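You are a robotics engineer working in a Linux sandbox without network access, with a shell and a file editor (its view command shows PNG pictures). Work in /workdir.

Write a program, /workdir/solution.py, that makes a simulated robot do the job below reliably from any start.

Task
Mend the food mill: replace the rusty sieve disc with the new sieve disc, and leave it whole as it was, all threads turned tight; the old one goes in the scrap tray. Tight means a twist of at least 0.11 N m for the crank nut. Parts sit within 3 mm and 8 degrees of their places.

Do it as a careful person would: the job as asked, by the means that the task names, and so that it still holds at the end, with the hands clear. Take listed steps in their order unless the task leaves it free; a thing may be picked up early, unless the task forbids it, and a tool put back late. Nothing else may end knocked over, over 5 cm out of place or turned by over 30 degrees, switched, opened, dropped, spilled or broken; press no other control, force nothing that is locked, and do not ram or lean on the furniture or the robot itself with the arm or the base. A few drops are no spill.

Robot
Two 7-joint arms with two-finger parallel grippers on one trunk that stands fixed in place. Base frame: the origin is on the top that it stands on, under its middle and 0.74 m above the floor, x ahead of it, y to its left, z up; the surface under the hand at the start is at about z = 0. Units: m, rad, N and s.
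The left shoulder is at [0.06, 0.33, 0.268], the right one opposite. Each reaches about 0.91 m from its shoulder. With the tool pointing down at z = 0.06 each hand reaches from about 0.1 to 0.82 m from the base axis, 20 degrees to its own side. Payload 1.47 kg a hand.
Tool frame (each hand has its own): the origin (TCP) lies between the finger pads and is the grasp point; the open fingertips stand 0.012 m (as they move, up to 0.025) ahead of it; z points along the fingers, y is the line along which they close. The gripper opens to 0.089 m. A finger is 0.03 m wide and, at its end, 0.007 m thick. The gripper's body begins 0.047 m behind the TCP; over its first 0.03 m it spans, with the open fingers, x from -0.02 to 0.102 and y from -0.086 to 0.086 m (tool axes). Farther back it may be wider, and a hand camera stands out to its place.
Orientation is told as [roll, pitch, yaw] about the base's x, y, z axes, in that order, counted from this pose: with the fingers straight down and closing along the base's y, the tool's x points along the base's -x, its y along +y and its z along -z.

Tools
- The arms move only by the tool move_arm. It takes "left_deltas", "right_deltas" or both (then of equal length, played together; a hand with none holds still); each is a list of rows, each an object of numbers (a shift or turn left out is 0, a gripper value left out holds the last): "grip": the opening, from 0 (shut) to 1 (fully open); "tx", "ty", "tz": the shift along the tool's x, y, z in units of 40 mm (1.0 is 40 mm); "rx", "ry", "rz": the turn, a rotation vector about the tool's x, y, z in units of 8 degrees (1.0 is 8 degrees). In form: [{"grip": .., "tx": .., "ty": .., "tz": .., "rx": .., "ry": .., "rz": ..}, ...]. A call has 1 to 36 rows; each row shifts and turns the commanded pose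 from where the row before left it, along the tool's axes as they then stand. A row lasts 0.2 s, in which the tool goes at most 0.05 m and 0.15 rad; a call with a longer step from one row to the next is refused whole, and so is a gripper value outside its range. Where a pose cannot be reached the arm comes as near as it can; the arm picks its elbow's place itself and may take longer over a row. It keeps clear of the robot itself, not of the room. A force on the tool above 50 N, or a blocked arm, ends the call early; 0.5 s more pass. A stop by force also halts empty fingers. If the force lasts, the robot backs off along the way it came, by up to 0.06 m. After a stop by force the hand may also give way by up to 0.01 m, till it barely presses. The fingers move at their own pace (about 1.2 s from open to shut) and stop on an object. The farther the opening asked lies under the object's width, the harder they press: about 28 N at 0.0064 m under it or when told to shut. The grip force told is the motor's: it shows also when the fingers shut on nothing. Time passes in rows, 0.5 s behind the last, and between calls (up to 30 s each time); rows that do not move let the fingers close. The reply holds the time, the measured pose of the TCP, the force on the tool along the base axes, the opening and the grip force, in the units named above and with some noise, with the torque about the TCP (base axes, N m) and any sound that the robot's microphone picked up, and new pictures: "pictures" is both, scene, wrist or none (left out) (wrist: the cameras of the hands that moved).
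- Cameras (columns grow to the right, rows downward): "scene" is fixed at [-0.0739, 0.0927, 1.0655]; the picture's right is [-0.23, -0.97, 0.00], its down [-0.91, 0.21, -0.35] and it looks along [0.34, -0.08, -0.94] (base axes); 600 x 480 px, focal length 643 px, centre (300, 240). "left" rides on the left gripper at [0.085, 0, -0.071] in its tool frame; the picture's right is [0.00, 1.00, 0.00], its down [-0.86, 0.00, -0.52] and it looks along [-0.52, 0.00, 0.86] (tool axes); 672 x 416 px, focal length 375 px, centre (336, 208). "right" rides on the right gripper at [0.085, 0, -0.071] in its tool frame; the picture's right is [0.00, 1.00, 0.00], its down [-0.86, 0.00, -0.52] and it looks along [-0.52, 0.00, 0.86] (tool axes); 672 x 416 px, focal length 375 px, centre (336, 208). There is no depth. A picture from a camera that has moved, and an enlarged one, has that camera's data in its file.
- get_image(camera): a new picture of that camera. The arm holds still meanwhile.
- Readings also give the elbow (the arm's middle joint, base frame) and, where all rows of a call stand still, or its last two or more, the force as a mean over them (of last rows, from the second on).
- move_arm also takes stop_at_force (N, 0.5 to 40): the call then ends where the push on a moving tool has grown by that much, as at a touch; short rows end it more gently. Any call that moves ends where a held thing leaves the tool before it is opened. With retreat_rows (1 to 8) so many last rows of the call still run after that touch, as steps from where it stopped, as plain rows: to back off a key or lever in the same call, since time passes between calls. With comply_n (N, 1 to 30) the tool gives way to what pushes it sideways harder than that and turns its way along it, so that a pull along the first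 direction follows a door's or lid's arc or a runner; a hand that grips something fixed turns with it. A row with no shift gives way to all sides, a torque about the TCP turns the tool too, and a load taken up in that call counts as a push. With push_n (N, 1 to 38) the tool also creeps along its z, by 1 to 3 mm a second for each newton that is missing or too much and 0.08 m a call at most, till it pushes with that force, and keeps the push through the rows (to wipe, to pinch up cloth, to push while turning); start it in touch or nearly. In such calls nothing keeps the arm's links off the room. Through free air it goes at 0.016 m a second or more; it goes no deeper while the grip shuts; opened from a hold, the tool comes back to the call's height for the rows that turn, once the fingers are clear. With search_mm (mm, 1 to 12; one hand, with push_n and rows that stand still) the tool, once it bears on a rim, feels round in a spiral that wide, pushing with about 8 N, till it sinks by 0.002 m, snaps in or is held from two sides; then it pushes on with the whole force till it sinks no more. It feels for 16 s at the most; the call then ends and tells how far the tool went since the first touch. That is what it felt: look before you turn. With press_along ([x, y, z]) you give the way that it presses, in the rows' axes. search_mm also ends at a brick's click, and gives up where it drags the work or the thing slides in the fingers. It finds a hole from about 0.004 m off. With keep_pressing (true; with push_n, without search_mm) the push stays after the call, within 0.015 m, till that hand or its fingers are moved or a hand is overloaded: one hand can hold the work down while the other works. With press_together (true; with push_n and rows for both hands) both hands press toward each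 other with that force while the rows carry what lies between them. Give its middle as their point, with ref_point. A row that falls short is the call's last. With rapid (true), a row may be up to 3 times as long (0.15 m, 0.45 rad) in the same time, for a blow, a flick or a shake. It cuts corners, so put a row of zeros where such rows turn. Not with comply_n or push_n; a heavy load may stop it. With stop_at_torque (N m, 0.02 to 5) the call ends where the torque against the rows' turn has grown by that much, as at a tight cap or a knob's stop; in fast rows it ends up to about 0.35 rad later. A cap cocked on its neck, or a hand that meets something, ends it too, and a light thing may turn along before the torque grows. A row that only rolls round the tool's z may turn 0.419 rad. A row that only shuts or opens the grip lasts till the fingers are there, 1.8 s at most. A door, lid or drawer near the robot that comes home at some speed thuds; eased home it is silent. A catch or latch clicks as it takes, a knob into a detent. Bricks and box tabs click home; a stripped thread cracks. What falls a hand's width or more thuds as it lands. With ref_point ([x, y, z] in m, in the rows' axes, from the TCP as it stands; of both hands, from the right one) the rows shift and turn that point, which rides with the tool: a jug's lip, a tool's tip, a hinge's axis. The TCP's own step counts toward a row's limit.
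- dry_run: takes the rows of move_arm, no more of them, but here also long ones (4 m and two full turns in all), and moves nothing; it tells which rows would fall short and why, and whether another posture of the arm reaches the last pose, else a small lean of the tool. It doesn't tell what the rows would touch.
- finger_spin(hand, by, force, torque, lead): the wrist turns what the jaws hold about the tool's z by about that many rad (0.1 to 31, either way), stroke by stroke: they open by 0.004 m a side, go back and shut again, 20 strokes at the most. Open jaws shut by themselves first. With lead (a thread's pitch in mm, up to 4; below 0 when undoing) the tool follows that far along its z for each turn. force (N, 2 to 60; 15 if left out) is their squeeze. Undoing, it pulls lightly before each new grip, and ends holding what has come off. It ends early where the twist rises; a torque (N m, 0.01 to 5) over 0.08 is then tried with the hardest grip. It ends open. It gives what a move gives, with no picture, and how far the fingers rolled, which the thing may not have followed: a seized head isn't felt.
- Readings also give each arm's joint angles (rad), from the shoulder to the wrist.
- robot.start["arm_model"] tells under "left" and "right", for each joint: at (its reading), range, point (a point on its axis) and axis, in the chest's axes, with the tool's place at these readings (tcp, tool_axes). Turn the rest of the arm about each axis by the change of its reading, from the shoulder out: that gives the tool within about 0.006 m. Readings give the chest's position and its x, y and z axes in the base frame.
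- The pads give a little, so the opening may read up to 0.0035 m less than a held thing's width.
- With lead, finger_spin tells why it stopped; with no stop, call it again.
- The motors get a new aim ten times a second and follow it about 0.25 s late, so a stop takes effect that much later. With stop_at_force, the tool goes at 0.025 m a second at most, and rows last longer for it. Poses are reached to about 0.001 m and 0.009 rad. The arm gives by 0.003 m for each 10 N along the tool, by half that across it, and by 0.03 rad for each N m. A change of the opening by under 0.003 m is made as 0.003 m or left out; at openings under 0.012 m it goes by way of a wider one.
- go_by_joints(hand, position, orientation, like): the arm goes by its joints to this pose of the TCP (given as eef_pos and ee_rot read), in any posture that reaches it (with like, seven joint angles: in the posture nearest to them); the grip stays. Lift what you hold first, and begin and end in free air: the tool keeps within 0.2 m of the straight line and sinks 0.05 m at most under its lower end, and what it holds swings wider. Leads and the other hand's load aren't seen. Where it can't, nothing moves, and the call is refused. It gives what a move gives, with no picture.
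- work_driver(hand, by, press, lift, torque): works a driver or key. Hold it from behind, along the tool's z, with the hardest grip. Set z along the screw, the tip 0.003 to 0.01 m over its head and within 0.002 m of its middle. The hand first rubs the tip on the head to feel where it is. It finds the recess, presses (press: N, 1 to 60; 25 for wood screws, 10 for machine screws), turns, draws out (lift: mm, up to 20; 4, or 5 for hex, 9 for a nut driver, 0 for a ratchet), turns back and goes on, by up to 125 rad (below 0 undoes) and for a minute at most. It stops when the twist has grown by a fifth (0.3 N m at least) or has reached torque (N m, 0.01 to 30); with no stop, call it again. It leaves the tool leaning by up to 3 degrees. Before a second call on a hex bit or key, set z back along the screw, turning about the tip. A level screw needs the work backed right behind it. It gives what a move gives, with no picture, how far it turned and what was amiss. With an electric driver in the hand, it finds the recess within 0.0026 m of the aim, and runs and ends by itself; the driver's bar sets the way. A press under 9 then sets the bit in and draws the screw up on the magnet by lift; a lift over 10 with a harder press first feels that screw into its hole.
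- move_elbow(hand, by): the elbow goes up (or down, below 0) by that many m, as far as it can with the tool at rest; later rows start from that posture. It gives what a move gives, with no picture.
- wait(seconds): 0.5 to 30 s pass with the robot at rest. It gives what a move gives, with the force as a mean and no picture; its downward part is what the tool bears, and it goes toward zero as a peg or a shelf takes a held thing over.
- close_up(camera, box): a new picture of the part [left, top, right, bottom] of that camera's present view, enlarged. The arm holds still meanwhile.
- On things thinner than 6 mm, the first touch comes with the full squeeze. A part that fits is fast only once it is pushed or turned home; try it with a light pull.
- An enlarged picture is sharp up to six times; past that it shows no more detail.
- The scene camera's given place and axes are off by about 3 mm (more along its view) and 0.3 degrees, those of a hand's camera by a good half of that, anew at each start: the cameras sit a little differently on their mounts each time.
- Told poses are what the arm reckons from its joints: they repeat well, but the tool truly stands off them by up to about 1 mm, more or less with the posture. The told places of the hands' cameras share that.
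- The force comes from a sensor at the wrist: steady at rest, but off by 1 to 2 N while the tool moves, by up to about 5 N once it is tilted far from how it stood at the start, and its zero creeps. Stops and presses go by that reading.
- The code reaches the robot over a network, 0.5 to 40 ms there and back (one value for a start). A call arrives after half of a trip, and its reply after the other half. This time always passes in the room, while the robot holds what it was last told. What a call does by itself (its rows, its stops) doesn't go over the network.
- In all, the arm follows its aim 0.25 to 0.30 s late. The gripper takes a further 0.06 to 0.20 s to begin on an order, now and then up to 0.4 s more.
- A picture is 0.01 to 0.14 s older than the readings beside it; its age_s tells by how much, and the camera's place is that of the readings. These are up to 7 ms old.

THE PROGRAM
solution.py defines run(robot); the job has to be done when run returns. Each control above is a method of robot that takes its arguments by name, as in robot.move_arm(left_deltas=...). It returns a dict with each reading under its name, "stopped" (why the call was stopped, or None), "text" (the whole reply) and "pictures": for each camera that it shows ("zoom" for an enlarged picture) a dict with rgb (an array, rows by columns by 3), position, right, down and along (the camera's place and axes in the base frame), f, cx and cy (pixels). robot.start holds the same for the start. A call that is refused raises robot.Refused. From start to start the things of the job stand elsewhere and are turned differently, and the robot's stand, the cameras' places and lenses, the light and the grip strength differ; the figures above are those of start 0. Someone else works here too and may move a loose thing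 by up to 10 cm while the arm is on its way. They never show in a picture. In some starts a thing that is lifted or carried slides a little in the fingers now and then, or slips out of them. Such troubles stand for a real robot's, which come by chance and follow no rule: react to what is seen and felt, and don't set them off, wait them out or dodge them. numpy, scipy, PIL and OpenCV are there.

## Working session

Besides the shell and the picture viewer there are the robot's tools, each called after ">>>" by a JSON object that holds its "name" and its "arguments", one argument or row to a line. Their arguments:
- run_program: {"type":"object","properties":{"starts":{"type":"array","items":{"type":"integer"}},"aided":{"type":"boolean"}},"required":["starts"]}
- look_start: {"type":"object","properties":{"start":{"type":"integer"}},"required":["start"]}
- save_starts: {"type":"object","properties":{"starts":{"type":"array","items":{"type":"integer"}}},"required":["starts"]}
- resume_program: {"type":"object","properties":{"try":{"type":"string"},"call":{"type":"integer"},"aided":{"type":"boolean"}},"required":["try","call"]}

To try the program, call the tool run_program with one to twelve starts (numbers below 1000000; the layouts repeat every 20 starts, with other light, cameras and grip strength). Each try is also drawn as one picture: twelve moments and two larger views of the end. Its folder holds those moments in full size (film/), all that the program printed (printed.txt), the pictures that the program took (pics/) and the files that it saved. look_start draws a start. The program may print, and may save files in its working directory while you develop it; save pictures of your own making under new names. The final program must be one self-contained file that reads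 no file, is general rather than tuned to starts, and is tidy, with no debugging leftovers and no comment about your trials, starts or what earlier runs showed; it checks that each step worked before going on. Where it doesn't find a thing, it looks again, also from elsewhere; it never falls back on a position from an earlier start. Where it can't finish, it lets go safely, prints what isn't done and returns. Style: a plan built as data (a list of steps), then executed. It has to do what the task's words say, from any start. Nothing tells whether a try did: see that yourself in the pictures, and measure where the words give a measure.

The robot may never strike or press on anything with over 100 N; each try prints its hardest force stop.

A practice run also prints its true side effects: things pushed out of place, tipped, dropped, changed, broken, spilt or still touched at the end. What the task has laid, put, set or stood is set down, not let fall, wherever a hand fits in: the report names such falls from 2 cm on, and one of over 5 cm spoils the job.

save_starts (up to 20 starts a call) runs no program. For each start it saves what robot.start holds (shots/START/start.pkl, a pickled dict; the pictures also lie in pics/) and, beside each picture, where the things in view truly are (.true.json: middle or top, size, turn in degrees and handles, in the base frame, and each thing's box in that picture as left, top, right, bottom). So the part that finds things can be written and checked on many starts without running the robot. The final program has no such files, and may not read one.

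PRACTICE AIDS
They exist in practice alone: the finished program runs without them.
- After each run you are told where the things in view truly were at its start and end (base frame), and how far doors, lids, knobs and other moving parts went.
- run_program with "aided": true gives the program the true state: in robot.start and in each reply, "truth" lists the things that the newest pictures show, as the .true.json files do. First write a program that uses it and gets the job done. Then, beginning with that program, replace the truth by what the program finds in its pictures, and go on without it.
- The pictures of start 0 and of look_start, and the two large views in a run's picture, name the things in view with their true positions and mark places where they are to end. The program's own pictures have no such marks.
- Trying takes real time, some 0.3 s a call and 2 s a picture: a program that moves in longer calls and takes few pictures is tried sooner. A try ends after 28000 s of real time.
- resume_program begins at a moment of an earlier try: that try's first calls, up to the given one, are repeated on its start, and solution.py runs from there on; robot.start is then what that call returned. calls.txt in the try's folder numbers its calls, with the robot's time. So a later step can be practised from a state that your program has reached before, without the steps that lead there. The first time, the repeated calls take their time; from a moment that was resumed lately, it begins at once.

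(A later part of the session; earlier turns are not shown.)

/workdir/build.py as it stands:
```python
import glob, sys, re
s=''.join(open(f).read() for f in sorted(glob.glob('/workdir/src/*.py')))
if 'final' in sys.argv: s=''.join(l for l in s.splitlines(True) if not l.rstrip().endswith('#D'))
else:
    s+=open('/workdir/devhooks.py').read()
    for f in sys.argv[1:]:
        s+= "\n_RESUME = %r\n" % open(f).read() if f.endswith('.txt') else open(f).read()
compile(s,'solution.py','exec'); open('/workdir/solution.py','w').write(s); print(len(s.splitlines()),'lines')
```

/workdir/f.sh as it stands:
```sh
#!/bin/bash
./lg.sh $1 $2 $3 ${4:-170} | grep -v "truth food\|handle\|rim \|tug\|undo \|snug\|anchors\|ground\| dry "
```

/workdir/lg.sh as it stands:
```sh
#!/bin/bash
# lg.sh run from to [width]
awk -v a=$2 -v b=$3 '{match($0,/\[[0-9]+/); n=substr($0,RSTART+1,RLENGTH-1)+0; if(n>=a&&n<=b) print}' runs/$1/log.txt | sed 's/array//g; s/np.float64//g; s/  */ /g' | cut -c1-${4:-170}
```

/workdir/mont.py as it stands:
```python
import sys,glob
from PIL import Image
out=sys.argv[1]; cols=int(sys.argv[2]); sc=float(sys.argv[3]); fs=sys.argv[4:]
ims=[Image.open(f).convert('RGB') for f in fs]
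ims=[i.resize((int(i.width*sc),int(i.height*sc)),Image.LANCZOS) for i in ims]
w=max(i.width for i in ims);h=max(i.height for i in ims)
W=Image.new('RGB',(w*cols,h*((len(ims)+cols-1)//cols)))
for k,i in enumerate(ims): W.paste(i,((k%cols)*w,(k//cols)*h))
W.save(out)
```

>>> {"name": "run_program", "arguments": {
  "starts": [104,100,101,102,103,105,106,107,108,109,110,111]
}}

```text
start 104: the program ran to its end; ended at 651 s after 329 calls; force stops 0; side effects: none; picture: runs/045_start104/film.png
truly, at the start (base frame, m): food mill bowl middle [0.317, 0.02, 0.059], turned -95.0 degrees; sieve disc middle [0.338, -0.249, 0.01], turned -3.0 degrees; mill paddle middle [0.303, -0.039, 0.07], turned -95.0 degrees; mill crank middle [0.301, -0.063, 0.11], turned -95.0 degrees; crank nut middle [0.304, -0.031, 0.117], turned -95.0 degrees; rusty sieve disc middle [0.304, -0.031, 0.042], turned -95.0 degrees; scrap tray inside top [0.3, 0.27, 0.004], turned -90.0 degrees; leaflet middle [0.592, -0.022, 0.133], turned -105.0 degrees; scrap tray middle [0.3, 0.27, 0.01], turned -90.0 degrees
truly, at the end (base frame, m): food mill bowl middle [0.315, 0.016, 0.059], turned -96.0 degrees; rusty sieve disc middle [0.301, 0.271, 0.014], turned -55.0 degrees; scrap tray inside top [0.3, 0.27, 0.004], turned -90.0 degrees
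The mill is mended.

start 100: the program ran to its end; ended at 852 s after 420 calls; force stops 0; side effects: none; picture: runs/045_start100/film.png
truly, at the start (base frame, m): food mill bowl middle [0.265, -0.015, 0.059], turned -142.0 degrees; sieve disc middle [0.349, -0.301, 0.01], turned -163.0 degrees; mill paddle middle [0.212, -0.045, 0.07], turned -142.0 degrees; mill crank middle [0.193, -0.059, 0.11], turned -142.0 degrees; crank nut middle [0.219, -0.04, 0.117], turned -142.0 degrees; rusty sieve disc middle [0.219, -0.04, 0.042], turned -142.0 degrees; scrap tray inside top [0.3, 0.27, 0.004], turned -90.0 degrees; leaflet middle [0.572, -0.148, 0.133], turned -88.0 degrees; scrap tray middle [0.3, 0.27, 0.01], turned -90.0 degrees
truly, at the end (base frame, m): food mill bowl middle [0.26, -0.013, 0.059], turned -143.0 degrees; sieve disc middle [0.214, -0.038, 0.042], turned -107.0 degrees; mill paddle middle [0.207, -0.042, 0.07], turned -147.0 degrees; mill crank middle [0.188, -0.055, 0.11], turned -148.0 degrees; crank nut middle [0.214, -0.038, 0.117], turned -131.0 degrees; rusty sieve disc middle [0.311, 0.278, 0.014], turned 24.0 degrees; scrap tray inside top [0.311, 0.277, 0.004], turned -87.0 degrees
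put the rusty disc in the scrap tray: the rusty sieve disc slipped out of the fingers
put the new disc in: the new sieve disc slipped out of the fingers
The mill is mended.

start 101: the program ran to its end; ended at 681 s after 347 calls; force stops 0; side effects: none; picture: runs/045_start101/film.png
truly, at the start (base frame, m): food mill bowl middle [0.208, -0.015, 0.059], turned -85.0 degrees; sieve disc middle [0.336, -0.268, 0.01], turned 176.0 degrees; mill paddle middle [0.203, -0.075, 0.07], turned -85.0 degrees; mill crank middle [0.206, -0.099, 0.11], turned -85.0 degrees; crank nut middle [0.203, -0.066, 0.117], turned -85.0 degrees; rusty sieve disc middle [0.203, -0.066, 0.042], turned -85.0 degrees; scrap tray inside top [0.3, 0.27, 0.004], turned -90.0 degrees; leaflet middle [0.601, 0.019, 0.133], turned -109.0 degrees; scrap tray middle [0.3, 0.27, 0.01], turned -90.0 degrees
truly, at the end (base frame, m): food mill bowl middle [0.206, -0.016, 0.059], turned -89.0 degrees; sieve disc middle [0.199, -0.068, 0.042], turned -138.0 degrees; mill paddle middle [0.199, -0.076, 0.07], turned -90.0 degrees; rusty sieve disc middle [0.3, 0.27, 0.014], turned -45.0 degrees; scrap tray inside top [0.3, 0.27, 0.004], turned -90.0 degrees
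lift the paddle out and lay it aside: the paddle slipped out of the fingers
The mill is mended.

start 102: the program ran to its end; ended at 704 s after 369 calls; force stops 0; side effects: none; picture: runs/045_start102/film.png
truly, at the start (base frame, m): food mill bowl middle [0.318, -0.039, 0.059], turned -91.0 degrees; sieve disc middle [0.332, -0.313, 0.01], turned 16.0 degrees; mill paddle middle [0.309, -0.098, 0.07], turned -91.0 degrees; mill crank middle [0.309, -0.122, 0.11], turned -91.0 degrees; crank nut middle [0.309, -0.09, 0.117], turned -91.0 degrees; rusty sieve disc middle [0.309, -0.09, 0.042], turned -91.0 degrees; scrap tray inside top [0.25, 0.32, 0.004], turned -90.0 degrees; leaflet middle [0.592, -0.04, 0.133], turned -96.0 degrees; scrap tray middle [0.25, 0.32, 0.01], turned -90.0 degrees
truly, at the end (base frame, m): food mill bowl middle [0.322, -0.04, 0.059], turned -96.0 degrees; sieve disc middle [0.308, -0.09, 0.042], turned 39.0 degrees; mill paddle middle [0.307, -0.098, 0.07], turned -97.0 degrees; mill crank middle [0.304, -0.121, 0.11], turned -99.0 degrees; crank nut middle [0.308, -0.09, 0.117], turned 43.0 degrees; rusty sieve disc middle [0.25, 0.321, 0.014], turned -57.0 degrees; scrap tray inside top [0.25, 0.32, 0.004], turned -90.0 degrees
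put the paddle back: the paddle sticks on the post
The mill is mended.

start 103: the program ran to its end; ended at 623 s after 311 calls; force stops 0; side effects: none; picture: runs/045_start103/film.png
truly, at the start (base frame, m): food mill bowl middle [0.247, -0.044, 0.059], turned -110.0 degrees; sieve disc middle [0.303, -0.353, 0.01], turned -136.0 degrees; mill paddle middle [0.219, -0.097, 0.07], turned -110.0 degrees; mill crank middle [0.211, -0.119, 0.11], turned -110.0 degrees; crank nut middle [0.222, -0.089, 0.117], turned -110.0 degrees; rusty sieve disc middle [0.222, -0.089, 0.042], turned -110.0 degrees; scrap tray inside top [0.3, 0.27, 0.004], turned -90.0 degrees; leaflet middle [0.608, -0.1, 0.133], turned -75.0 degrees; scrap tray middle [0.3, 0.27, 0.01], turned -90.0 degrees
truly, at the end (base frame, m): food mill bowl middle [0.249, -0.042, 0.059], turned -113.0 degrees; sieve disc middle [0.221, -0.086, 0.042], turned -75.0 degrees; mill paddle middle [0.218, -0.093, 0.07], turned -117.0 degrees; mill crank middle [0.208, -0.114, 0.11], turned -117.0 degrees; crank nut middle [0.221, -0.086, 0.117], turned -180.0 degrees; rusty sieve disc middle [0.3, 0.273, 0.014], turned -55.0 degrees; scrap tray inside top [0.3, 0.27, 0.004], turned -90.0 degrees
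The mill is mended.

start 105: the program ran to its end; ended at 591 s after 296 calls; force stops 0; side effects: none; picture: runs/045_start105/film.png
truly, at the start (base frame, m): food mill bowl middle [0.38, -0.017, 0.059], turned -60.0 degrees; sieve disc middle [0.197, -0.311, 0.01], turned 17.0 degrees; mill paddle middle [0.402, -0.073, 0.07], turned -60.0 degrees; mill crank middle [0.414, -0.094, 0.11], turned -60.0 degrees; crank nut middle [0.398, -0.066, 0.117], turned -60.0 degrees; rusty sieve disc middle [0.398, -0.066, 0.042], turned -60.0 degrees; scrap tray inside top [0.3, 0.27, 0.004], turned -90.0 degrees; leaflet middle [0.668, -0.004, 0.133], turned -89.0 degrees; scrap tray middle [0.3, 0.27, 0.01], turned -90.0 degrees
truly, at the end (base frame, m): mill paddle middle [0.401, -0.073, 0.07], turned -56.0 degrees; rusty sieve disc middle [0.301, 0.272, 0.014], turned -21.0 degrees; scrap tray inside top [0.3, 0.27, 0.004], turned -90.0 degrees
The mill is mended.

start 106: the program ran to its end; ended at 632 s after 317 calls; force stops 0; side effects: none; picture: runs/045_start106/film.png
truly, at the start (base frame, m): food mill bowl middle [0.342, -0.044, 0.059], turned -89.0 degrees; sieve disc middle [0.241, -0.284, 0.01], turned -93.0 degrees; mill paddle middle [0.334, -0.104, 0.07], turned -89.0 degrees; mill crank middle [0.335, -0.127, 0.11], turned -89.0 degrees; crank nut middle [0.334, -0.095, 0.117], turned -89.0 degrees; rusty sieve disc middle [0.334, -0.095, 0.042], turned -89.0 degrees; scrap tray inside top [0.3, 0.27, 0.004], turned -90.0 degrees; leaflet middle [0.621, -0.071, 0.133], turned -104.0 degrees; scrap tray middle [0.3, 0.27, 0.01], turned -90.0 degrees
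truly, at the end (base frame, m): food mill bowl middle [0.341, -0.046, 0.059], turned -90.0 degrees; sieve disc middle [0.333, -0.098, 0.042], turned -58.0 degrees; mill paddle middle [0.333, -0.106, 0.07], turned -90.0 degrees; mill crank middle [0.333, -0.129, 0.11], turned -91.0 degrees; rusty sieve disc middle [0.3, 0.271, 0.014], turned -42.0 degrees; scrap tray inside top [0.3, 0.27, 0.004], turned -90.0 degrees
The mill is mended.

start 107: the program ran to its end; ended at 680 s after 341 calls; force stops 0; side effects: none; picture: runs/045_start107/film.png
truly, at the start (base frame, m): food mill bowl middle [0.304, 0.003, 0.059], turned -71.0 degrees; sieve disc middle [0.245, -0.293, 0.01], turned 118.0 degrees; mill paddle middle [0.316, -0.056, 0.07], turned -71.0 degrees; mill crank middle [0.324, -0.078, 0.11], turned -71.0 degrees; crank nut middle [0.313, -0.048, 0.117], turned -71.0 degrees; rusty sieve disc middle [0.313, -0.048, 0.042], turned -71.0 degrees; scrap tray inside top [0.3, 0.27, 0.004], turned -90.0 degrees; scrap tray middle [0.3, 0.27, 0.01], turned -90.0 degrees; leaflet middle [0.652, -0.005, 0.133], turned -95.0 degrees
truly, at the end (base frame, m): food mill bowl middle [0.304, 0.004, 0.059], turned -69.0 degrees; sieve disc middle [0.314, -0.047, 0.042], turned 163.0 degrees; mill paddle middle [0.317, -0.055, 0.07], turned -71.0 degrees; mill crank middle [0.325, -0.077, 0.11], turned -73.0 degrees; crank nut middle [0.315, -0.047, 0.117], turned 83.0 degrees; rusty sieve disc middle [0.301, 0.27, 0.014], turned -32.0 degrees; scrap tray inside top [0.3, 0.27, 0.004], turned -90.0 degrees
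lift the paddle out and lay it aside: the paddle slipped out of the fingers
put the new disc in: the new sieve disc slipped out of the fingers
The mill is mended.

start 108: the program ran to its end; ended at 599 s after 302 calls; force stops 0; side effects: none; picture: runs/045_start108/film.png
truly, at the start (base frame, m): food mill bowl middle [0.379, -0.146, 0.059], turned -75.0 degrees; sieve disc middle [0.209, -0.45, 0.01], turned -15.0 degrees; mill paddle middle [0.386, -0.206, 0.07], turned -75.0 degrees; mill crank middle [0.393, -0.228, 0.11], turned -75.0 degrees; crank nut middle [0.384, -0.197, 0.117], turned -75.0 degrees; rusty sieve disc middle [0.384, -0.197, 0.042], turned -75.0 degrees; scrap tray inside top [0.3, 0.12, 0.004], turned -90.0 degrees; scrap tray middle [0.3, 0.12, 0.01], turned -90.0 degrees; leaflet middle [0.647, -0.24, 0.133], turned -89.0 degrees
truly, at the end (base frame, m): food mill bowl middle [0.38, -0.143, 0.059], turned -74.0 degrees; sieve disc middle [0.386, -0.195, 0.042], turned 50.0 degrees; mill paddle middle [0.388, -0.203, 0.07], turned -75.0 degrees; mill crank middle [0.395, -0.225, 0.111], turned -76.0 degrees; crank nut middle [0.386, -0.195, 0.117], turned 5.0 degrees; rusty sieve disc middle [0.3, 0.119, 0.014], turned -66.0 degrees; scrap tray inside top [0.3, 0.12, 0.004], turned -90.0 degrees
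The mill is mended.

start 109: the program ran to its end; ended at 1128 s after 564 calls; force stops 0; side effects: none; picture: runs/045_start109/film.png
truly, at the start (base frame, m): food mill bowl middle [0.321, -0.017, 0.059], turned -90.0 degrees; sieve disc middle [0.227, -0.27, 0.01], turned -167.0 degrees; mill paddle middle [0.313, -0.077, 0.07], turned -90.0 degrees; mill crank middle [0.313, -0.1, 0.11], turned -90.0 degrees; crank nut middle [0.313, -0.068, 0.117], turned -90.0 degrees; rusty sieve disc middle [0.313, -0.068, 0.042], turned -90.0 degrees; scrap tray inside top [0.25, 0.32, 0.004], turned -90.0 degrees; leaflet middle [0.585, 0.006, 0.133], turned -99.0 degrees; scrap tray middle [0.25, 0.32, 0.01], turned -90.0 degrees
truly, at the end (base frame, m): food mill bowl middle [0.32, -0.019, 0.059], turned -89.0 degrees; sieve disc middle [0.312, -0.071, 0.042], turned -117.0 degrees; mill paddle middle [0.312, -0.079, 0.07], turned -91.0 degrees; mill crank middle [0.312, -0.102, 0.11], turned -92.0 degrees; crank nut middle [0.313, -0.07, 0.117], turned 48.0 degrees; rusty sieve disc middle [0.25, 0.317, 0.014], turned -50.0 degrees; scrap tray inside top [0.25, 0.32, 0.004], turned -90.0 degrees
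lift the crank off and lay it aside: the crank slipped out of the fingers
put the new disc in: the new sieve disc is not where it was expected
put the paddle back: the paddle slipped out of the fingers
put the crank back: the crank does not go onto the post
The mill is mended.

start 110: the program ran to its end; ended at 639 s after 319 calls; force stops 0; side effects: none; picture: runs/045_start110/film.png
truly, at the start (base frame, m): food mill bowl middle [0.347, 0.112, 0.059], turned -95.0 degrees; sieve disc middle [0.162, -0.181, 0.01], turned -6.0 degrees; mill paddle middle [0.332, 0.053, 0.07], turned -95.0 degrees; mill crank middle [0.331, 0.03, 0.11], turned -95.0 degrees; crank nut middle [0.334, 0.062, 0.117], turned -95.0 degrees; rusty sieve disc middle [0.334, 0.062, 0.042], turned -95.0 degrees; scrap tray inside top [0.3, 0.37, 0.004], turned -90.0 degrees; leaflet middle [0.615, 0.063, 0.133], turned -97.0 degrees; scrap tray middle [0.3, 0.37, 0.01], turned -90.0 degrees
truly, at the end (base frame, m): food mill bowl middle [0.346, 0.112, 0.059], turned -95.0 degrees; sieve disc middle [0.333, 0.061, 0.042], turned -8.0 degrees; mill paddle middle [0.332, 0.053, 0.07], turned -98.0 degrees; mill crank middle [0.328, 0.03, 0.11], turned -99.0 degrees; crank nut middle [0.333, 0.061, 0.117], turned 141.0 degrees; rusty sieve disc middle [0.301, 0.37, 0.014], turned -41.0 degrees; scrap tray inside top [0.3, 0.37, 0.004], turned -90.0 degrees; scrap tray middle [0.3, 0.37, 0.01], turned -90.0 degrees
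The mill is mended.

start 111: the program ran to its end; ended at 630 s after 321 calls; force stops 0; side effects: none; picture: runs/045_start111/film.png
truly, at the start (base frame, m): food mill bowl middle [0.263, 0.015, 0.059], turned -96.0 degrees; sieve disc middle [0.296, -0.238, 0.01], turned -105.0 degrees; mill paddle middle [0.248, -0.044, 0.07], turned -96.0 degrees; mill crank middle [0.246, -0.067, 0.11], turned -96.0 degrees; crank nut middle [0.249, -0.035, 0.117], turned -96.0 degrees; rusty sieve disc middle [0.249, -0.035, 0.042], turned -96.0 degrees; scrap tray inside top [0.3, 0.27, 0.004], turned -90.0 degrees; scrap tray middle [0.3, 0.27, 0.01], turned -90.0 degrees; leaflet middle [0.646, 0.01, 0.133], turned -81.0 degrees
truly, at the end (base frame, m): food mill bowl middle [0.263, 0.011, 0.059], turned -97.0 degrees; sieve disc middle [0.249, -0.038, 0.042], turned -79.0 degrees; mill paddle middle [0.247, -0.047, 0.07], turned -98.0 degrees; rusty sieve disc middle [0.299, 0.272, 0.014], turned -42.0 degrees; scrap tray inside top [0.3, 0.27, 0.004], turned -90.0 degrees
put the new disc in: the new sieve disc is not where it was expected
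The mill is mended.
```

```bash
cd /workdir; cp solution.py old/final_v1.py; ls runs/045_start104 runs/045_start104/film
```

```text
runs/045_start104:
calls.txt
film
film.png
pics
printed.txt
solution.py

runs/045_start104/film:
00_0s.png
01_25s.png
02_57s.png
03_95s.png
04_119s.png
05_153s.png
06_198s.png
07_251s.png
08_319s.png
09_443s.png
10_547s.png
11_651s.png
```

View /workdir/runs/045_start105/film.png

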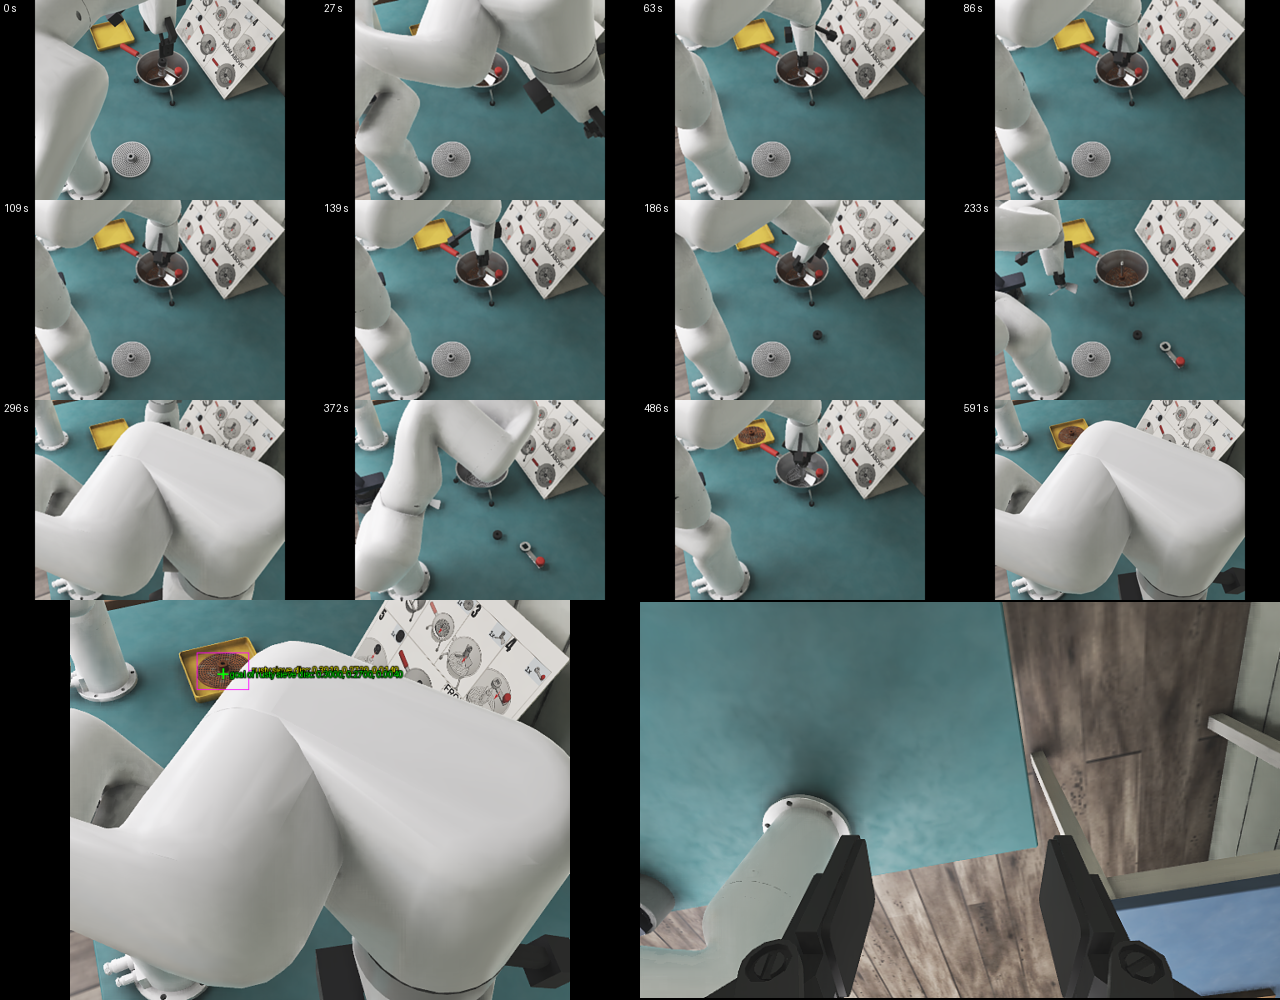

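```bash
cd /workdir && cat > ends.sh <<'E'
#!/bin/bash
# ends.sh run : montage of the last picture of each try
python3 mont.py a.png 4 0.7 $(for d in runs/$1_start*; do ls $d/pics/*.png | sort -t/ -k4 -V | tail -1; done)
ls -d runs/$1_start* | tr '\n' ' '
E
chmod +x ends.sh; ./ends.sh 045
```

```text
runs/045_start100 runs/045_start101 runs/045_start102 runs/045_start103 runs/045_start104 runs/045_start105 runs/045_start106 runs/045_start107 runs/045_start108 runs/045_start109 runs/045_start110 runs/045_start111 
```

View /workdir/a.png

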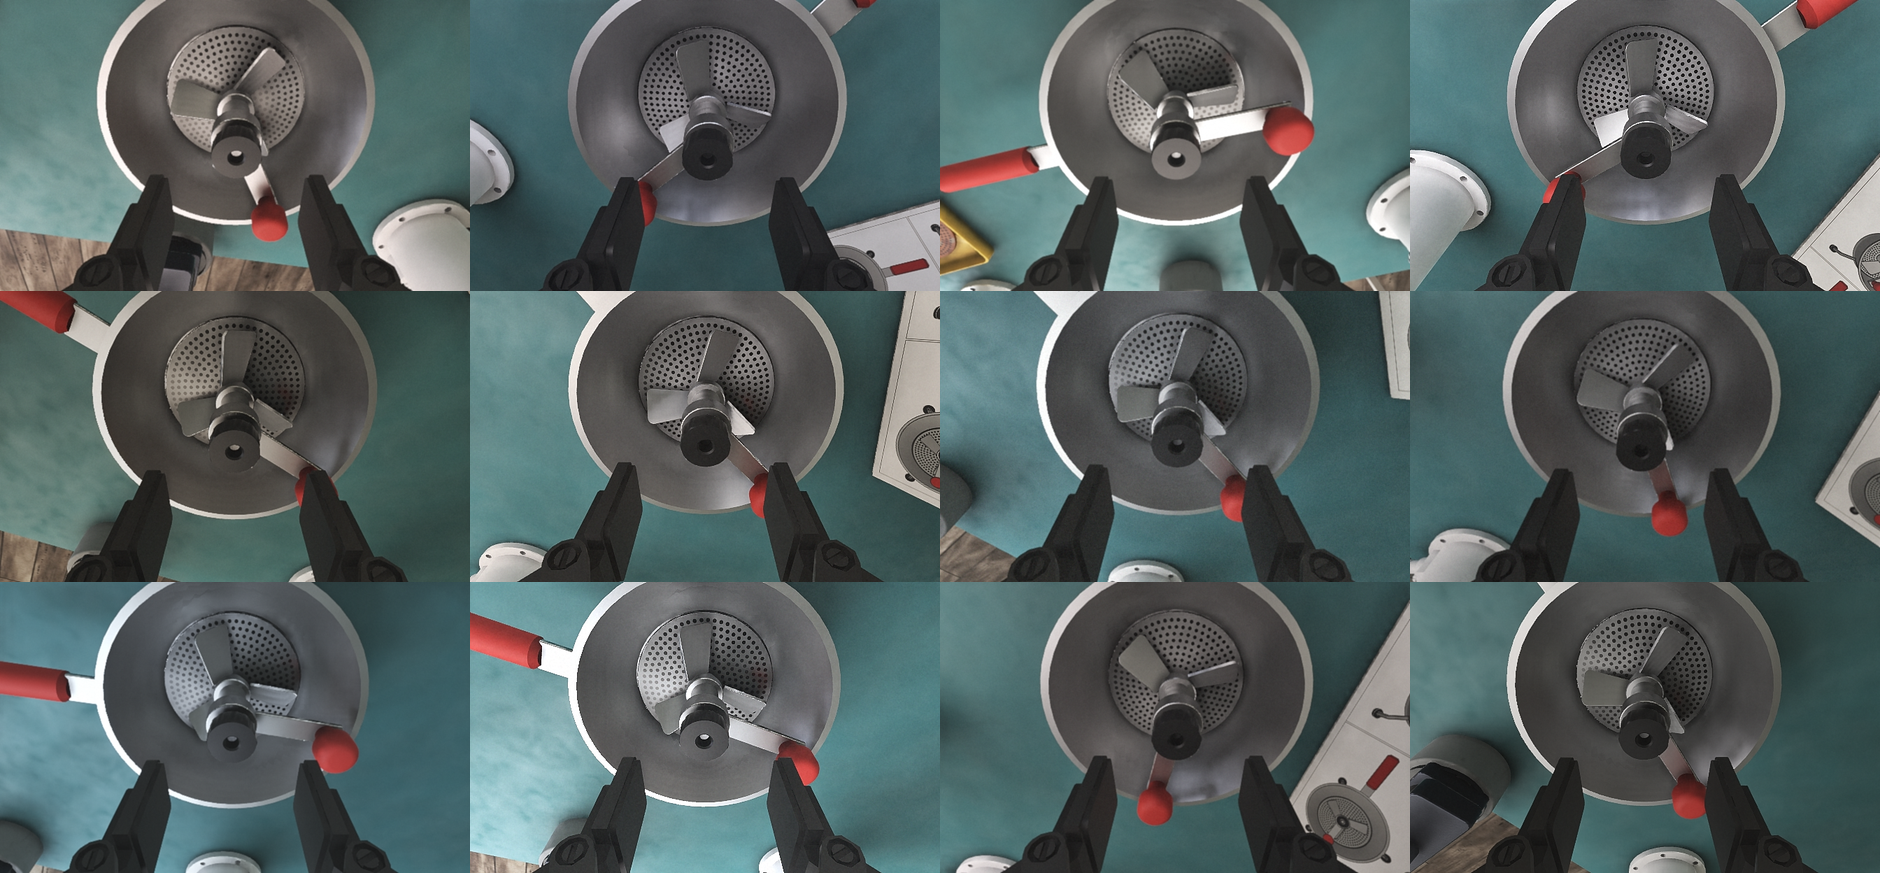

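```bash
cd /workdir && sed -i 's/^_LOOP, _LOOP_SEED, _LOOP_SPREAD = .*/_LOOP, _LOOP_SEED, _LOOP_SPREAD = [NUT] * 3 + [CRANK] * 2 + [PADDLE] * 3 + [OLD_DISC] * 3, 100, 0.025/; s/tries=7/tries=9/' xloop.py && python3 build.py xloop.py
```

```text
2316 lines
```

>>> {"name": "run_program", "arguments": {
  "starts": [23,25,28,29,31,34],
  "aided": true
}}

```text
start 23: the program ran to its end; ended at 5330 s after 2147 calls; force stops 0; side effects: none; picture: runs/046_start23/film.png
truly, at the start (base frame, m): food mill bowl middle [0.247, -0.044, 0.059], turned -110.0 degrees; sieve disc middle [0.303, -0.353, 0.01], turned -136.0 degrees; mill paddle middle [0.218, -0.097, 0.07], turned -110.0 degrees; mill crank middle [0.211, -0.119, 0.11], turned -110.0 degrees; crank nut middle [0.222, -0.089, 0.117], turned -110.0 degrees; rusty sieve disc middle [0.222, -0.089, 0.042], turned -110.0 degrees; leaflet middle [0.608, -0.1, 0.133], turned -75.0 degrees; scrap tray middle [0.3, 0.27, 0.01], turned -90.0 degrees
truly, at the end (base frame, m): food mill bowl middle [0.245, -0.074, 0.059], turned -112.0 degrees; sieve disc middle [0.303, -0.353, 0.01], turned -136.0 degrees; mill paddle middle [0.41, -0.219, 0.034], turned 9.0 degrees; mill crank middle [0.443, -0.472, 0.017], turned -19.0 degrees; crank nut middle [0.442, 0.338, 0.009], turned -53.0 degrees; rusty sieve disc middle [0.562, 0.379, 0.01], turned 86.0 degrees; scrap tray middle [0.3, 0.27, 0.01], turned -90.0 degrees
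[110] drop 0 crank nut: the crank nut slipped out of the fingers
[448] drop 0 crank nut: the hand met something on its way to the crank nut
[547] CYCLE OK crank nut
[605] SOUND thud
[606] drop 1 crank nut: the crank nut slipped out of the fingers
[878] drop 1 crank nut: the crank nut is not to be seen
[960] drop 1 crank nut: the crank nut slipped out of the fingers
[1008] CYCLE OK crank nut
[1070] drop 2 crank nut: the crank nut slipped out of the fingers
[1294] drop 2 crank nut: the crank nut slipped out of the fingers
[1365] drop 2 crank nut: the crank nut is not to be seen
[1415] drop 2 crank nut: the hand met something on its way to the crank nut
[1481] drop 2 crank nut: the crank nut is not to be seen
[1615] CYCLE OK crank nut
[1661] drop 3 crank: the crank slipped out of the fingers
[1696] CYCLE OK crank
[1712] drop 4 crank: the crank slipped out of the fingers
[1781] CYCLE OK crank
[1792] drop 5 paddle: the paddle slipped out of the fingers
[1805] drop 5 paddle: the paddle slipped out of the fingers
[1844] drop 5 paddle: the paddle slipped out of the fingers
[1864] drop 5 paddle: the fingers shut to 0.0 m, not on the paddle
[1905] CYCLE OK paddle
[1920] drop 6 paddle: the paddle slipped out of the fingers
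[1943] CYCLE OK paddle
[1959] drop 7 paddle: the paddle slipped out of the fingers
[1988] CYCLE OK paddle
[2010] drop 8 rusty sieve disc: the rusty sieve disc slipped out of the fingers
[2037] CYCLE OK rusty sieve disc
[2054] drop 9 rusty sieve disc: the rusty sieve disc slipped out of the fingers
[2096] CYCLE OK rusty sieve disc
[2115] drop 10 rusty sieve disc: the rusty sieve disc slipped out of the fingers
[2147] CYCLE OK rusty sieve disc
[2147] The mill is mended.

start 25: the program ran to its end; ended at 2515 s after 1126 calls; force stops 0; side effects: none; picture: runs/046_start25/film.png
truly, at the start (base frame, m): food mill bowl middle [0.38, -0.017, 0.059], turned -60.0 degrees; mill paddle middle [0.402, -0.074, 0.07], turned -60.0 degrees; mill crank middle [0.414, -0.094, 0.11], turned -60.0 degrees; crank nut middle [0.398, -0.066, 0.117], turned -60.0 degrees; rusty sieve disc middle [0.398, -0.066, 0.042], turned -60.0 degrees; scrap tray inside top [0.3, 0.27, 0.004], turned -90.0 degrees; scrap tray middle [0.3, 0.27, 0.01], turned -90.0 degrees; leaflet middle [0.668, -0.004, 0.133], turned -89.0 degrees
truly, at the end (base frame, m): food mill bowl middle [0.364, 0.0, 0.059], turned -61.0 degrees; sieve disc middle [0.197, -0.311, 0.01], turned 17.0 degrees; mill paddle middle [0.494, -0.4, 0.034], turned 155.0 degrees; mill crank middle [0.39, -0.361, 0.017], turned 12.0 degrees; rusty sieve disc middle [0.49, 0.389, 0.01], turned 33.0 degrees; scrap tray middle [0.3, 0.27, 0.01], turned -90.0 degrees; leaflet middle [0.668, -0.004, 0.133], turned -89.0 degrees
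[102] drop 0 crank nut: the crank nut slipped out of the fingers
[159] CYCLE OK crank nut
[172] SOUND thud
[173] drop 1 crank nut: the crank nut slipped out of the fingers
[290] CYCLE OK crank nut
[354] drop 2 crank nut: the crank nut slipped out of the fingers
[596] drop 2 crank nut: stopped in row 7 (right hand): the arm was blocked (arm near the robot's body); the commanded pose is now the measured one
[597] drop 2 crank nut: stopped in row 2 (right hand): the arm was blocked (arm near the robot's body); the commanded pose is now the measured one
[598] drop 2 crank nut: stopped in row 3 (right hand): the arm was blocked (arm near the robot's body); the commanded pose is now the measured one
[599] drop 2 crank nut: stopped in row 2 (right hand): the arm was blocked (forearm on the robot's body); the commanded pose is now the measured one
[605] drop 2 crank nut: the right hand fell short of [0.174 0.018 0.185]
[617] CYCLE OK crank nut
[653] drop 3 crank: the crank slipped out of the fingers
[695] CYCLE OK crank
[710] drop 4 crank: the crank slipped out of the fingers
[760] CYCLE OK crank
[774] drop 5 paddle: the paddle slipped out of the fingers
[821] CYCLE OK paddle
[842] drop 6 paddle: the paddle slipped out of the fingers
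[891] CYCLE OK paddle
[911] drop 7 paddle: the paddle slipped out of the fingers
[955] CYCLE OK paddle
[978] drop 8 rusty sieve disc: the rusty sieve disc slipped out of the fingers
[1020] CYCLE OK rusty sieve disc
[1040] drop 9 rusty sieve disc: the rusty sieve disc slipped out of the fingers
[1089] CYCLE OK rusty sieve disc
[1103] drop 10 rusty sieve disc: the rusty sieve disc slipped out of the fingers
[1126] CYCLE OK rusty sieve disc
[1126] The mill is mended.

start 28: the program ran to its end; ended at 1638 s after 926 calls; force stops 0; side effects: none; picture: runs/046_start28/film.png
truly, at the start (base frame, m): food mill bowl middle [0.379, -0.145, 0.059], turned -75.0 degrees; sieve disc middle [0.209, -0.45, 0.01], turned -15.0 degrees; mill paddle middle [0.386, -0.206, 0.07], turned -75.0 degrees; mill crank middle [0.393, -0.228, 0.11], turned -75.0 degrees; crank nut middle [0.384, -0.197, 0.117], turned -75.0 degrees; rusty sieve disc middle [0.384, -0.197, 0.042], turned -75.0 degrees; scrap tray inside top [0.3, 0.12, 0.004], turned -90.0 degrees; scrap tray middle [0.3, 0.12, 0.01], turned -90.0 degrees
truly, at the end (base frame, m): food mill bowl middle [0.377, -0.145, 0.059], turned -72.0 degrees; sieve disc middle [0.209, -0.45, 0.01], turned -15.0 degrees; mill paddle middle [0.391, -0.19, 0.07], turned 48.0 degrees; mill crank middle [0.211, -0.083, 0.017], turned -70.0 degrees; crank nut middle [0.187, -0.6, 0.009], turned 74.0 degrees; rusty sieve disc middle [0.385, -0.196, 0.042], turned -72.0 degrees; scrap tray inside top [0.3, 0.12, 0.004], turned -90.0 degrees
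[107] drop 0 crank nut: the crank nut slipped out of the fingers
[292] CYCLE OK crank nut
[384] drop 1 crank nut: the crank does not go onto the post
[453] drop 1 crank nut: the crank does not go onto the post
[516] drop 1 crank nut: the crank does not go onto the post
[578] drop 1 crank nut: the crank does not go onto the post
[643] drop 1 crank nut: the crank does not go onto the post
[709] drop 1 crank nut: the crank does not go onto the post
[781] drop 1 crank nut: the crank does not go onto the post
[843] drop 1 crank nut: the crank does not go onto the post
[908] drop 1 crank nut: the crank does not go onto the post
[926] Not done: drop 1 crank nut; drop 2 crank nut; drop 3 crank; drop 4 crank; drop 5 paddle; drop 6 paddle; drop 7 paddle; drop 8 rusty sieve disc; drop 9 rusty sieve disc; drop 10 rusty sieve disc

start 29: the program ran to its end; ended at 3869 s after 1689 calls; force stops 1, the hardest at 50 N; side effects: none; picture: runs/046_start29/film.png
truly, at the start (base frame, m): food mill bowl middle [0.321, -0.017, 0.059], turned -90.0 degrees; sieve disc middle [0.227, -0.27, 0.01], turned -167.0 degrees; mill paddle middle [0.313, -0.077, 0.07], turned -90.0 degrees; mill crank middle [0.313, -0.1, 0.11], turned -90.0 degrees; crank nut middle [0.313, -0.068, 0.117], turned -90.0 degrees; rusty sieve disc middle [0.313, -0.068, 0.042], turned -90.0 degrees; scrap tray inside top [0.25, 0.32, 0.004], turned -90.0 degrees; leaflet middle [0.585, 0.006, 0.133], turned -99.0 degrees
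truly, at the end (base frame, m): food mill bowl middle [0.307, -0.021, 0.059], turned -105.0 degrees; rusty sieve disc middle [0.44, 0.42, 0.01], turned 2.0 degrees; scrap tray inside top [0.25, 0.32, 0.004], turned -90.0 degrees; scrap tray middle [0.25, 0.32, 0.01], turned -90.0 degrees
[107] drop 0 crank nut: the crank nut slipped out of the fingers
[208] CYCLE OK crank nut
[256] drop 1 crank nut: the crank nut slipped out of the fingers
[335] drop 1 crank nut: the hand met something on its way to the crank nut
[361] drop 1 crank nut: the hand met something on its way to the crank nut
[470] CYCLE OK crank nut
[544] SOUND thud
[545] drop 2 crank nut: the crank nut slipped out of the fingers
[634] CYCLE OK crank nut
[651] drop 3 crank: the crank slipped out of the fingers
[870] CYCLE OK crank
[920] drop 4 crank: the crank slipped out of the fingers
[979] drop 4 crank: the fingers shut to 0.0 m, not on the crank
[1002] drop 4 crank: the fingers shut to 0.0 m, not on the crank
[1024] drop 4 crank: the fingers shut to 0.0 m, not on the crank
[1049] drop 4 crank: the fingers shut to 0.0 m, not on the crank
[1126] CYCLE OK crank
[1143] drop 5 paddle: the paddle slipped out of the fingers
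[1169] CYCLE OK paddle
[1183] drop 6 paddle: the paddle slipped out of the fingers
[1245] CYCLE OK paddle
[1260] drop 7 paddle: the paddle slipped out of the fingers
[1302] CYCLE OK paddle
[1323] drop 8 rusty sieve disc: the rusty sieve disc slipped out of the fingers
[1389] CYCLE OK rusty sieve disc
[1405] drop 9 rusty sieve disc: the rusty sieve disc slipped out of the fingers
[1426] drop 9 rusty sieve disc: the hand met something on its way to the rusty sieve disc
[1450] drop 9 rusty sieve disc: the hand met something on its way to the rusty sieve disc
[1475] drop 9 rusty sieve disc: the hand met something on its way to the rusty sieve disc
[1498] drop 9 rusty sieve disc: stopped in row 14 (left hand): the force on the tool passed its limit at 50 N (the readings are from after the stop); the commanded pose is now the measured one
[1522] drop 9 rusty sieve disc: the hand met something on its way to the rusty sieve disc
[1546] drop 9 rusty sieve disc: the hand met something on its way to the rusty sieve disc
[1583] drop 9 rusty sieve disc: the hand met something on its way to the rusty sieve disc
[1634] CYCLE OK rusty sieve disc
[1648] drop 10 rusty sieve disc: the rusty sieve disc slipped out of the fingers
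[1689] CYCLE OK rusty sieve disc
[1689] The mill is mended.

start 31: the program ran to its end; ended at 3069 s after 1360 calls; force stops 0; side effects: none; picture: runs/046_start31/film.png
truly, at the start (base frame, m): food mill bowl middle [0.263, 0.015, 0.059], turned -96.0 degrees; sieve disc middle [0.296, -0.238, 0.01], turned -105.0 degrees; mill paddle middle [0.248, -0.044, 0.07], turned -96.0 degrees; mill crank middle [0.246, -0.067, 0.11], turned -96.0 degrees; crank nut middle [0.249, -0.035, 0.117], turned -96.0 degrees; rusty sieve disc middle [0.249, -0.035, 0.042], turned -96.0 degrees; scrap tray middle [0.3, 0.27, 0.01], turned -90.0 degrees; leaflet middle [0.646, 0.01, 0.133], turned -81.0 degrees
truly, at the end (base frame, m): food mill bowl middle [0.27, -0.018, 0.059], turned -94.0 degrees; sieve disc middle [0.296, -0.238, 0.01], turned -105.0 degrees; mill paddle middle [0.342, -0.396, 0.034], turned 164.0 degrees; mill crank middle [0.578, -0.409, 0.017], turned -55.0 degrees; crank nut middle [0.486, -0.406, 0.009], turned -10.0 degrees; rusty sieve disc middle [0.48, 0.389, 0.01], turned 76.0 degrees; scrap tray middle [0.3, 0.27, 0.01], turned -90.0 degrees; leaflet middle [0.646, 0.01, 0.133], turned -81.0 degrees
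[104] drop 0 crank nut: the crank nut slipped out of the fingers
[238] CYCLE OK crank nut
[298] drop 1 crank nut: the crank nut slipped out of the fingers
[468] drop 1 crank nut: the crank nut is not to be seen
[513] CYCLE OK crank nut
[575] drop 2 crank nut: the crank nut slipped out of the fingers
[700] CYCLE OK crank nut
[735] drop 3 crank: the crank slipped out of the fingers
[785] CYCLE OK crank
[799] drop 4 crank: the crank slipped out of the fingers
[950] CYCLE OK crank
[973] drop 5 paddle: the paddle slipped out of the fingers
[1020] CYCLE OK paddle
[1036] drop 6 paddle: the paddle slipped out of the fingers
[1067] CYCLE OK paddle
[1083] drop 7 paddle: the paddle slipped out of the fingers
[1113] CYCLE OK paddle
[1136] drop 8 rusty sieve disc: the rusty sieve disc slipped out of the fingers
[1163] CYCLE OK rusty sieve disc
[1176] drop 9 rusty sieve disc: the rusty sieve disc slipped out of the fingers
[1200] drop 9 rusty sieve disc: the hand met something on its way to the rusty sieve disc
[1236] drop 9 rusty sieve disc: the hand met something on its way to the rusty sieve disc
[1299] CYCLE OK rusty sieve disc
[1313] drop 10 rusty sieve disc: the rusty sieve disc slipped out of the fingers
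[1360] CYCLE OK rusty sieve disc
[1360] The mill is mended.

start 34: the program ran to its end; ended at 1897 s after 829 calls; force stops 0; side effects: none; picture: runs/046_start34/film.png
truly, at the start (base frame, m): food mill bowl middle [0.251, -0.002, 0.059], turned -91.0 degrees; sieve disc middle [0.272, -0.299, 0.01], turned -34.0 degrees; mill paddle middle [0.24, -0.062, 0.07], turned -91.0 degrees; mill crank middle [0.24, -0.085, 0.11], turned -91.0 degrees; crank nut middle [0.241, -0.053, 0.117], turned -91.0 degrees; rusty sieve disc middle [0.241, -0.053, 0.042], turned -91.0 degrees; leaflet middle [0.569, -0.094, 0.133], turned -78.0 degrees; scrap tray middle [0.3, 0.27, 0.01], turned -90.0 degrees
truly, at the end (base frame, m): 
[103] drop 0 crank nut: the crank nut slipped out of the fingers
[464] CYCLE OK crank nut
[534] drop 1 crank nut: the crank nut slipped out of the fingers
[694] CYCLE OK crank nut
[750] drop 2 crank nut: the crank nut is not where it was expected
[759] drop 2 crank nut: the crank nut is not where it was expected
[768] drop 2 crank nut: the crank nut is not where it was expected
[777] drop 2 crank nut: the crank nut is not where it was expected
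[786] drop 2 crank nut: the crank nut is not where it was expected
[795] drop 2 crank nut: the crank nut is not where it was expected
[804] drop 2 crank nut: the crank nut is not where it was expected
[813] drop 2 crank nut: the crank nut is not where it was expected
[822] drop 2 crank nut: the crank nut is not where it was expected
[828] Not done: drop 2 crank nut; drop 3 crank; drop 4 crank; drop 5 paddle; drop 6 paddle; drop 7 paddle; drop 8 rusty sieve disc; drop 9 rusty sieve disc; drop 10 rusty sieve disc
```

```bash
cd /workdir; ./f.sh 046_start28 270 460 200 | grep -v "none\|chosen\|spot" | head -90
```

```text
 [278 642s] held crank nut 0.7837 [ 5.9 0.5 -25.4] [ 40.2 -59. -0. ] 0.0312 | 0.7824 [ 6.5 0.5 -26.3] [ 39.9 -58.4 -0. ] 0.0319
 [278 642s] truth crank nut err mm [1.9 0.3 1.8] yaw -49.6 55.0 tilt 8.8 9 at [0.179, -0.6, 0.106]
 [281 650s] contact True -0.0013 9.2358
 [292 671s] fallen crank nut 0.75x306@(0.188,-0.599,0.001)/2 0.54x378@(0.187,-0.599,0.020)/177 0.00x0@(0.385,-0.196,0.109)/0
 [292 671s] truth crank nut err mm [0.8 1. 0.6] yaw 127.1 74.0 tilt 1.7 0 at [0.187, -0.6, 0.009]
 [292 671s] ===== drop 0 crank nut
 [292 671s] PRINT CYCLE OK crank nut
 [292 671s] ===== drop 1 crank nut
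 [297 681s] standing paddle [(0.21, ([ 0.363, -0.524, 0. ]), 1.0), (0.14, ([ 0.259, -0.48 , 0. ]), 1.0), (0.64, ([ 0.368, -0.526, 0. ]), 1.0), (0.23, ([ 0.21 , -0.583, 0. ]), 0.0)]
 [297 681s] truth paddle err mm [1. 0.4 0. ] yaw 129.7 -109.0 tilt 0.0 0 at [0.364, -0.535, 0.034]
 [303 690s] standing paddle [(0.62, ([ 0.368, -0.526, 0. ]), 1.0)]
 [303 690s] truth paddle err mm [1. 0.2 0. ] yaw 129.8 -109.0 tilt 0.0 0 at [0.364, -0.535, 0.034]
 [306 695s] near paddle 0.5846 [ 367.9 -526.1 0. ] 129.7271 [ 0. 0. -0.] 1
 [306 695s] truth paddle err mm [1. 0.4 0. ] yaw 129.7 -109.0 tilt 0.0 0 at [0.364, -0.535, 0.034]
 [311 707s] held paddle 0.5239 [ 1. -0.5 -64.1] [ 0.1429 0.0397 -0. ] 0.2264 | 0.4999 [ 0. -0.6 -62.9] [ 0.0094 -0.6595 0. ] 0.493
 [311 707s] truth paddle err mm [ 1. 1. -0.] yaw -72.8 48.0 tilt 0.3 0 at [0.393, -0.189, 0.181]
 [318 719s] enter [ 0.3849 -0.1959 0.1694] [ 0.3851 -0.1965 0.1001]
 [321 726s] down -0.0006 [-0.7, 0.1, -0.3]
 [324 729s] near paddle 0.5904 [ 385.6 -195.5 36.6] -71.8682 [ 0.3429 0.1584 -0. ] 1
 [324 729s] truth paddle err mm [0.7 1.2 0.6] yaw -71.9 48.0 tilt 0.4 0 at [0.391, -0.19, 0.07]
 [329 741s] standing crank [(0.85, ([ 0.198, -0.061, 0. ]), 1.0)]
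 [329 741s] truth crank err mm [-0.1 1.2 -0.2] yaw -86.5 -86.0 tilt 0.0 0 at [0.2, -0.094, 0.017]
 [332 745s] near crank 0.8461 [197.8 -60.9 0. ] -86.3532 [ 0. 0. -0.] 1
 [332 745s] truth crank err mm [-0.2 1.4 -0.2] yaw -86.4 -86.0 tilt 0.0 0 at [0.2, -0.094, 0.017]
 [336 752s] held crank 0.834 [ 1.2 0.7 -28.4] [-0.1969 0.0858 -0. ] -0.9134 | 0.8041 [ 0.7 0.8 -28.2] [-0.1437 0.8151 -0. ] -1.0328
 [336 752s] truth crank err mm [0.5 1.9 0.3] yaw -72.7 -72.0 tilt 0.4 0 at [0.396, -0.228, 0.163]
 [336 752s] near paddle 0.5822 [ 385.3 -195. 36. ] -72.5184 [0. 0. 0.] 1
 [336 752s] truth paddle err mm [0.4 1.7 0. ] yaw -72.5 48.0 tilt 0.0 0 at [0.391, -0.19, 0.07]
 [343 764s] enter [ 0.3848 -0.194 0.136 ] [ 0.3842 -0.194 0.1224]
 [344 766s] stalled 0.0002 [-0.6, 0.1, 0.1]
 [350 774s] enter [ 0.3839 -0.1942 0.1365] [ 0.3844 -0.1946 0.1224]
 [351 775s] stalled 0.0002 [-0.6, -0.1, -0.1]
 [357 783s] enter [ 0.3843 -0.1938 0.1362] [ 0.384 -0.1935 0.1224]
 [358 785s] stalled 0.0002 [-0.9, 0.3, 0.1]
 [364 793s] enter [ 0.385 -0.1943 0.1362] [ 0.3847 -0.1938 0.1224]
 [365 795s] stalled -0.0 [-0.9, 0.3, 0.1]
 [371 803s] enter [ 0.3832 -0.1947 0.1359] [ 0.3836 -0.1942 0.1224]
 [372 805s] stalled 0.0002 [-0.7, 0.0, 0.1]
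 [376 810s] enter [ 0.3847 -0.195 0.1364] [ 0.3845 -0.1952 0.1224]
 [377 812s] stalled -0.0 [-0.6, 0.2, 0.1]
 [383 820s] enter [ 0.384 -0.1928 0.1362] [ 0.3838 -0.1929 0.1224]
 [384 822s] stalled 0.0001 [-0.8, 0.2, 0.0]
 [384 822s] PRINT drop 1 crank nut: the crank does not go onto the post
 [390 831s] held crank 0.8401 [ 1.1 0.7 -28. ] [-0.2362 0.9601 0. ] 0.3814 | 0.8405 [ 1.3 0.7 -28.1] [-0.2417 0.9169 0. ] 0.386
 [390 831s] truth crank err mm [-1.3 1.5 0.6] yaw -18.5 -18.0 tilt 1.0 1 at [0.213, -0.081, 0.107]
 [397 847s] contact True 0.0003 0.2964
 [400 850s] standing crank [(0.84, ([ 0.2 , -0.052, 0. ]), 1.0)]
 [400 850s] truth crank err mm [ 0.5 0.9 -0.2] yaw -70.6 -70.0 tilt 0.0 0 at [0.21, -0.083, 0.017]
 [400 850s] ===== drop 1 crank nut
 [404 853s] standing crank [(0.83, ([ 0.2 , -0.052, 0. ]), 1.0)]
 [404 853s] truth crank err mm [ 0.5 1. -0.2] yaw -70.5 -70.0 tilt 0.0 0 at [0.21, -0.083, 0.017]
 [408 859s] near crank 0.8541 [199.7 -52.3 0. ] -70.4942 [0. 0. 0.] 1
 [408 859s] truth crank err mm [ 0.3 0.8 -0.2] yaw -70.5 -70.0 tilt 0.0 0 at [0.21, -0.083, 0.017]
 [412 866s] held crank 0.8304 [ 0.1 0.2 -28.5] [0.3506 0.3623 0. ] 0.1458 | 0.8321 [ -0.1 0.2 -28.4] [0.3512 0.3717 0. ] 0.1543
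 [412 866s] truth crank err mm [-0.6 1. -0.5] yaw -72.1 -72.0 tilt 0.4 0 at [0.396, -0.227, 0.164]
 [412 866s] near paddle 0.5629 [ 385.1 -195.1 36. ] -72.2076 [0. 0. 0.] 1
 [412 866s] truth paddle err mm [0.1 1.6 0. ] yaw -72.2 48.0 tilt 0.0 0 at [0.391, -0.19, 0.07]
 [418 876s] enter [ 0.3849 -0.1953 0.1366] [ 0.385 -0.1948 0.1225]
 [419 877s] stalled 0.0005 [-0.4, 0.3, 0.2]
 [423 883s] enter [ 0.385 -0.1953 0.1369] [ 0.3852 -0.1954 0.1225]
 [424 884s] stalled 0.0003 [-0.7, 0.1, 0.3]
 [427 888s] enter [ 0.385 -0.1943 0.1363] [ 0.3848 -0.1943 0.1225]
 [428 890s] stalled 0.0003 [-0.3, 0.5, 0.1]
 [431 894s] enter [ 0.3857 -0.1948 0.1362] [ 0.3856 -0.1947 0.1225]
 [432 896s] stalled 0.0004 [-0.7, 0.3, 0.2]
 [438 904s] enter [ 0.385 -0.1951 0.1363] [ 0.3845 -0.195 0.1225]
 [439 906s] stalled 0.0003 [0.1, 0.3, 0.0]
 [445 914s] enter [ 0.3856 -0.1957 0.1371] [ 0.3854 -0.196 0.1225]
 [446 915s] stalled 0.0001 [-0.2, 0.3, -0.1]
 [452 923s] enter [ 0.3842 -0.1938 0.1361] [ 0.3847 -0.1937 0.1225]
 [453 925s] stalled 0.0004 [-0.5, 0.3, 0.2]
 [453 925s] PRINT drop 1 crank nut: the crank does not go onto the post
 [459 934s] held crank 0.7523 [ -0.6 0.5 -28.1] [0.3 1.7 0. ] -0.2195 | 0.7518 [ 0.1 0.5 -28.8] [ 0.3 1.7 -0. ] -0.2296
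 [459 934s] truth crank err mm [-0.6 1.4 -0.2] yaw -77.7 -77.0 tilt 1.2 1 at [0.201, -0.093, 0.107]
```

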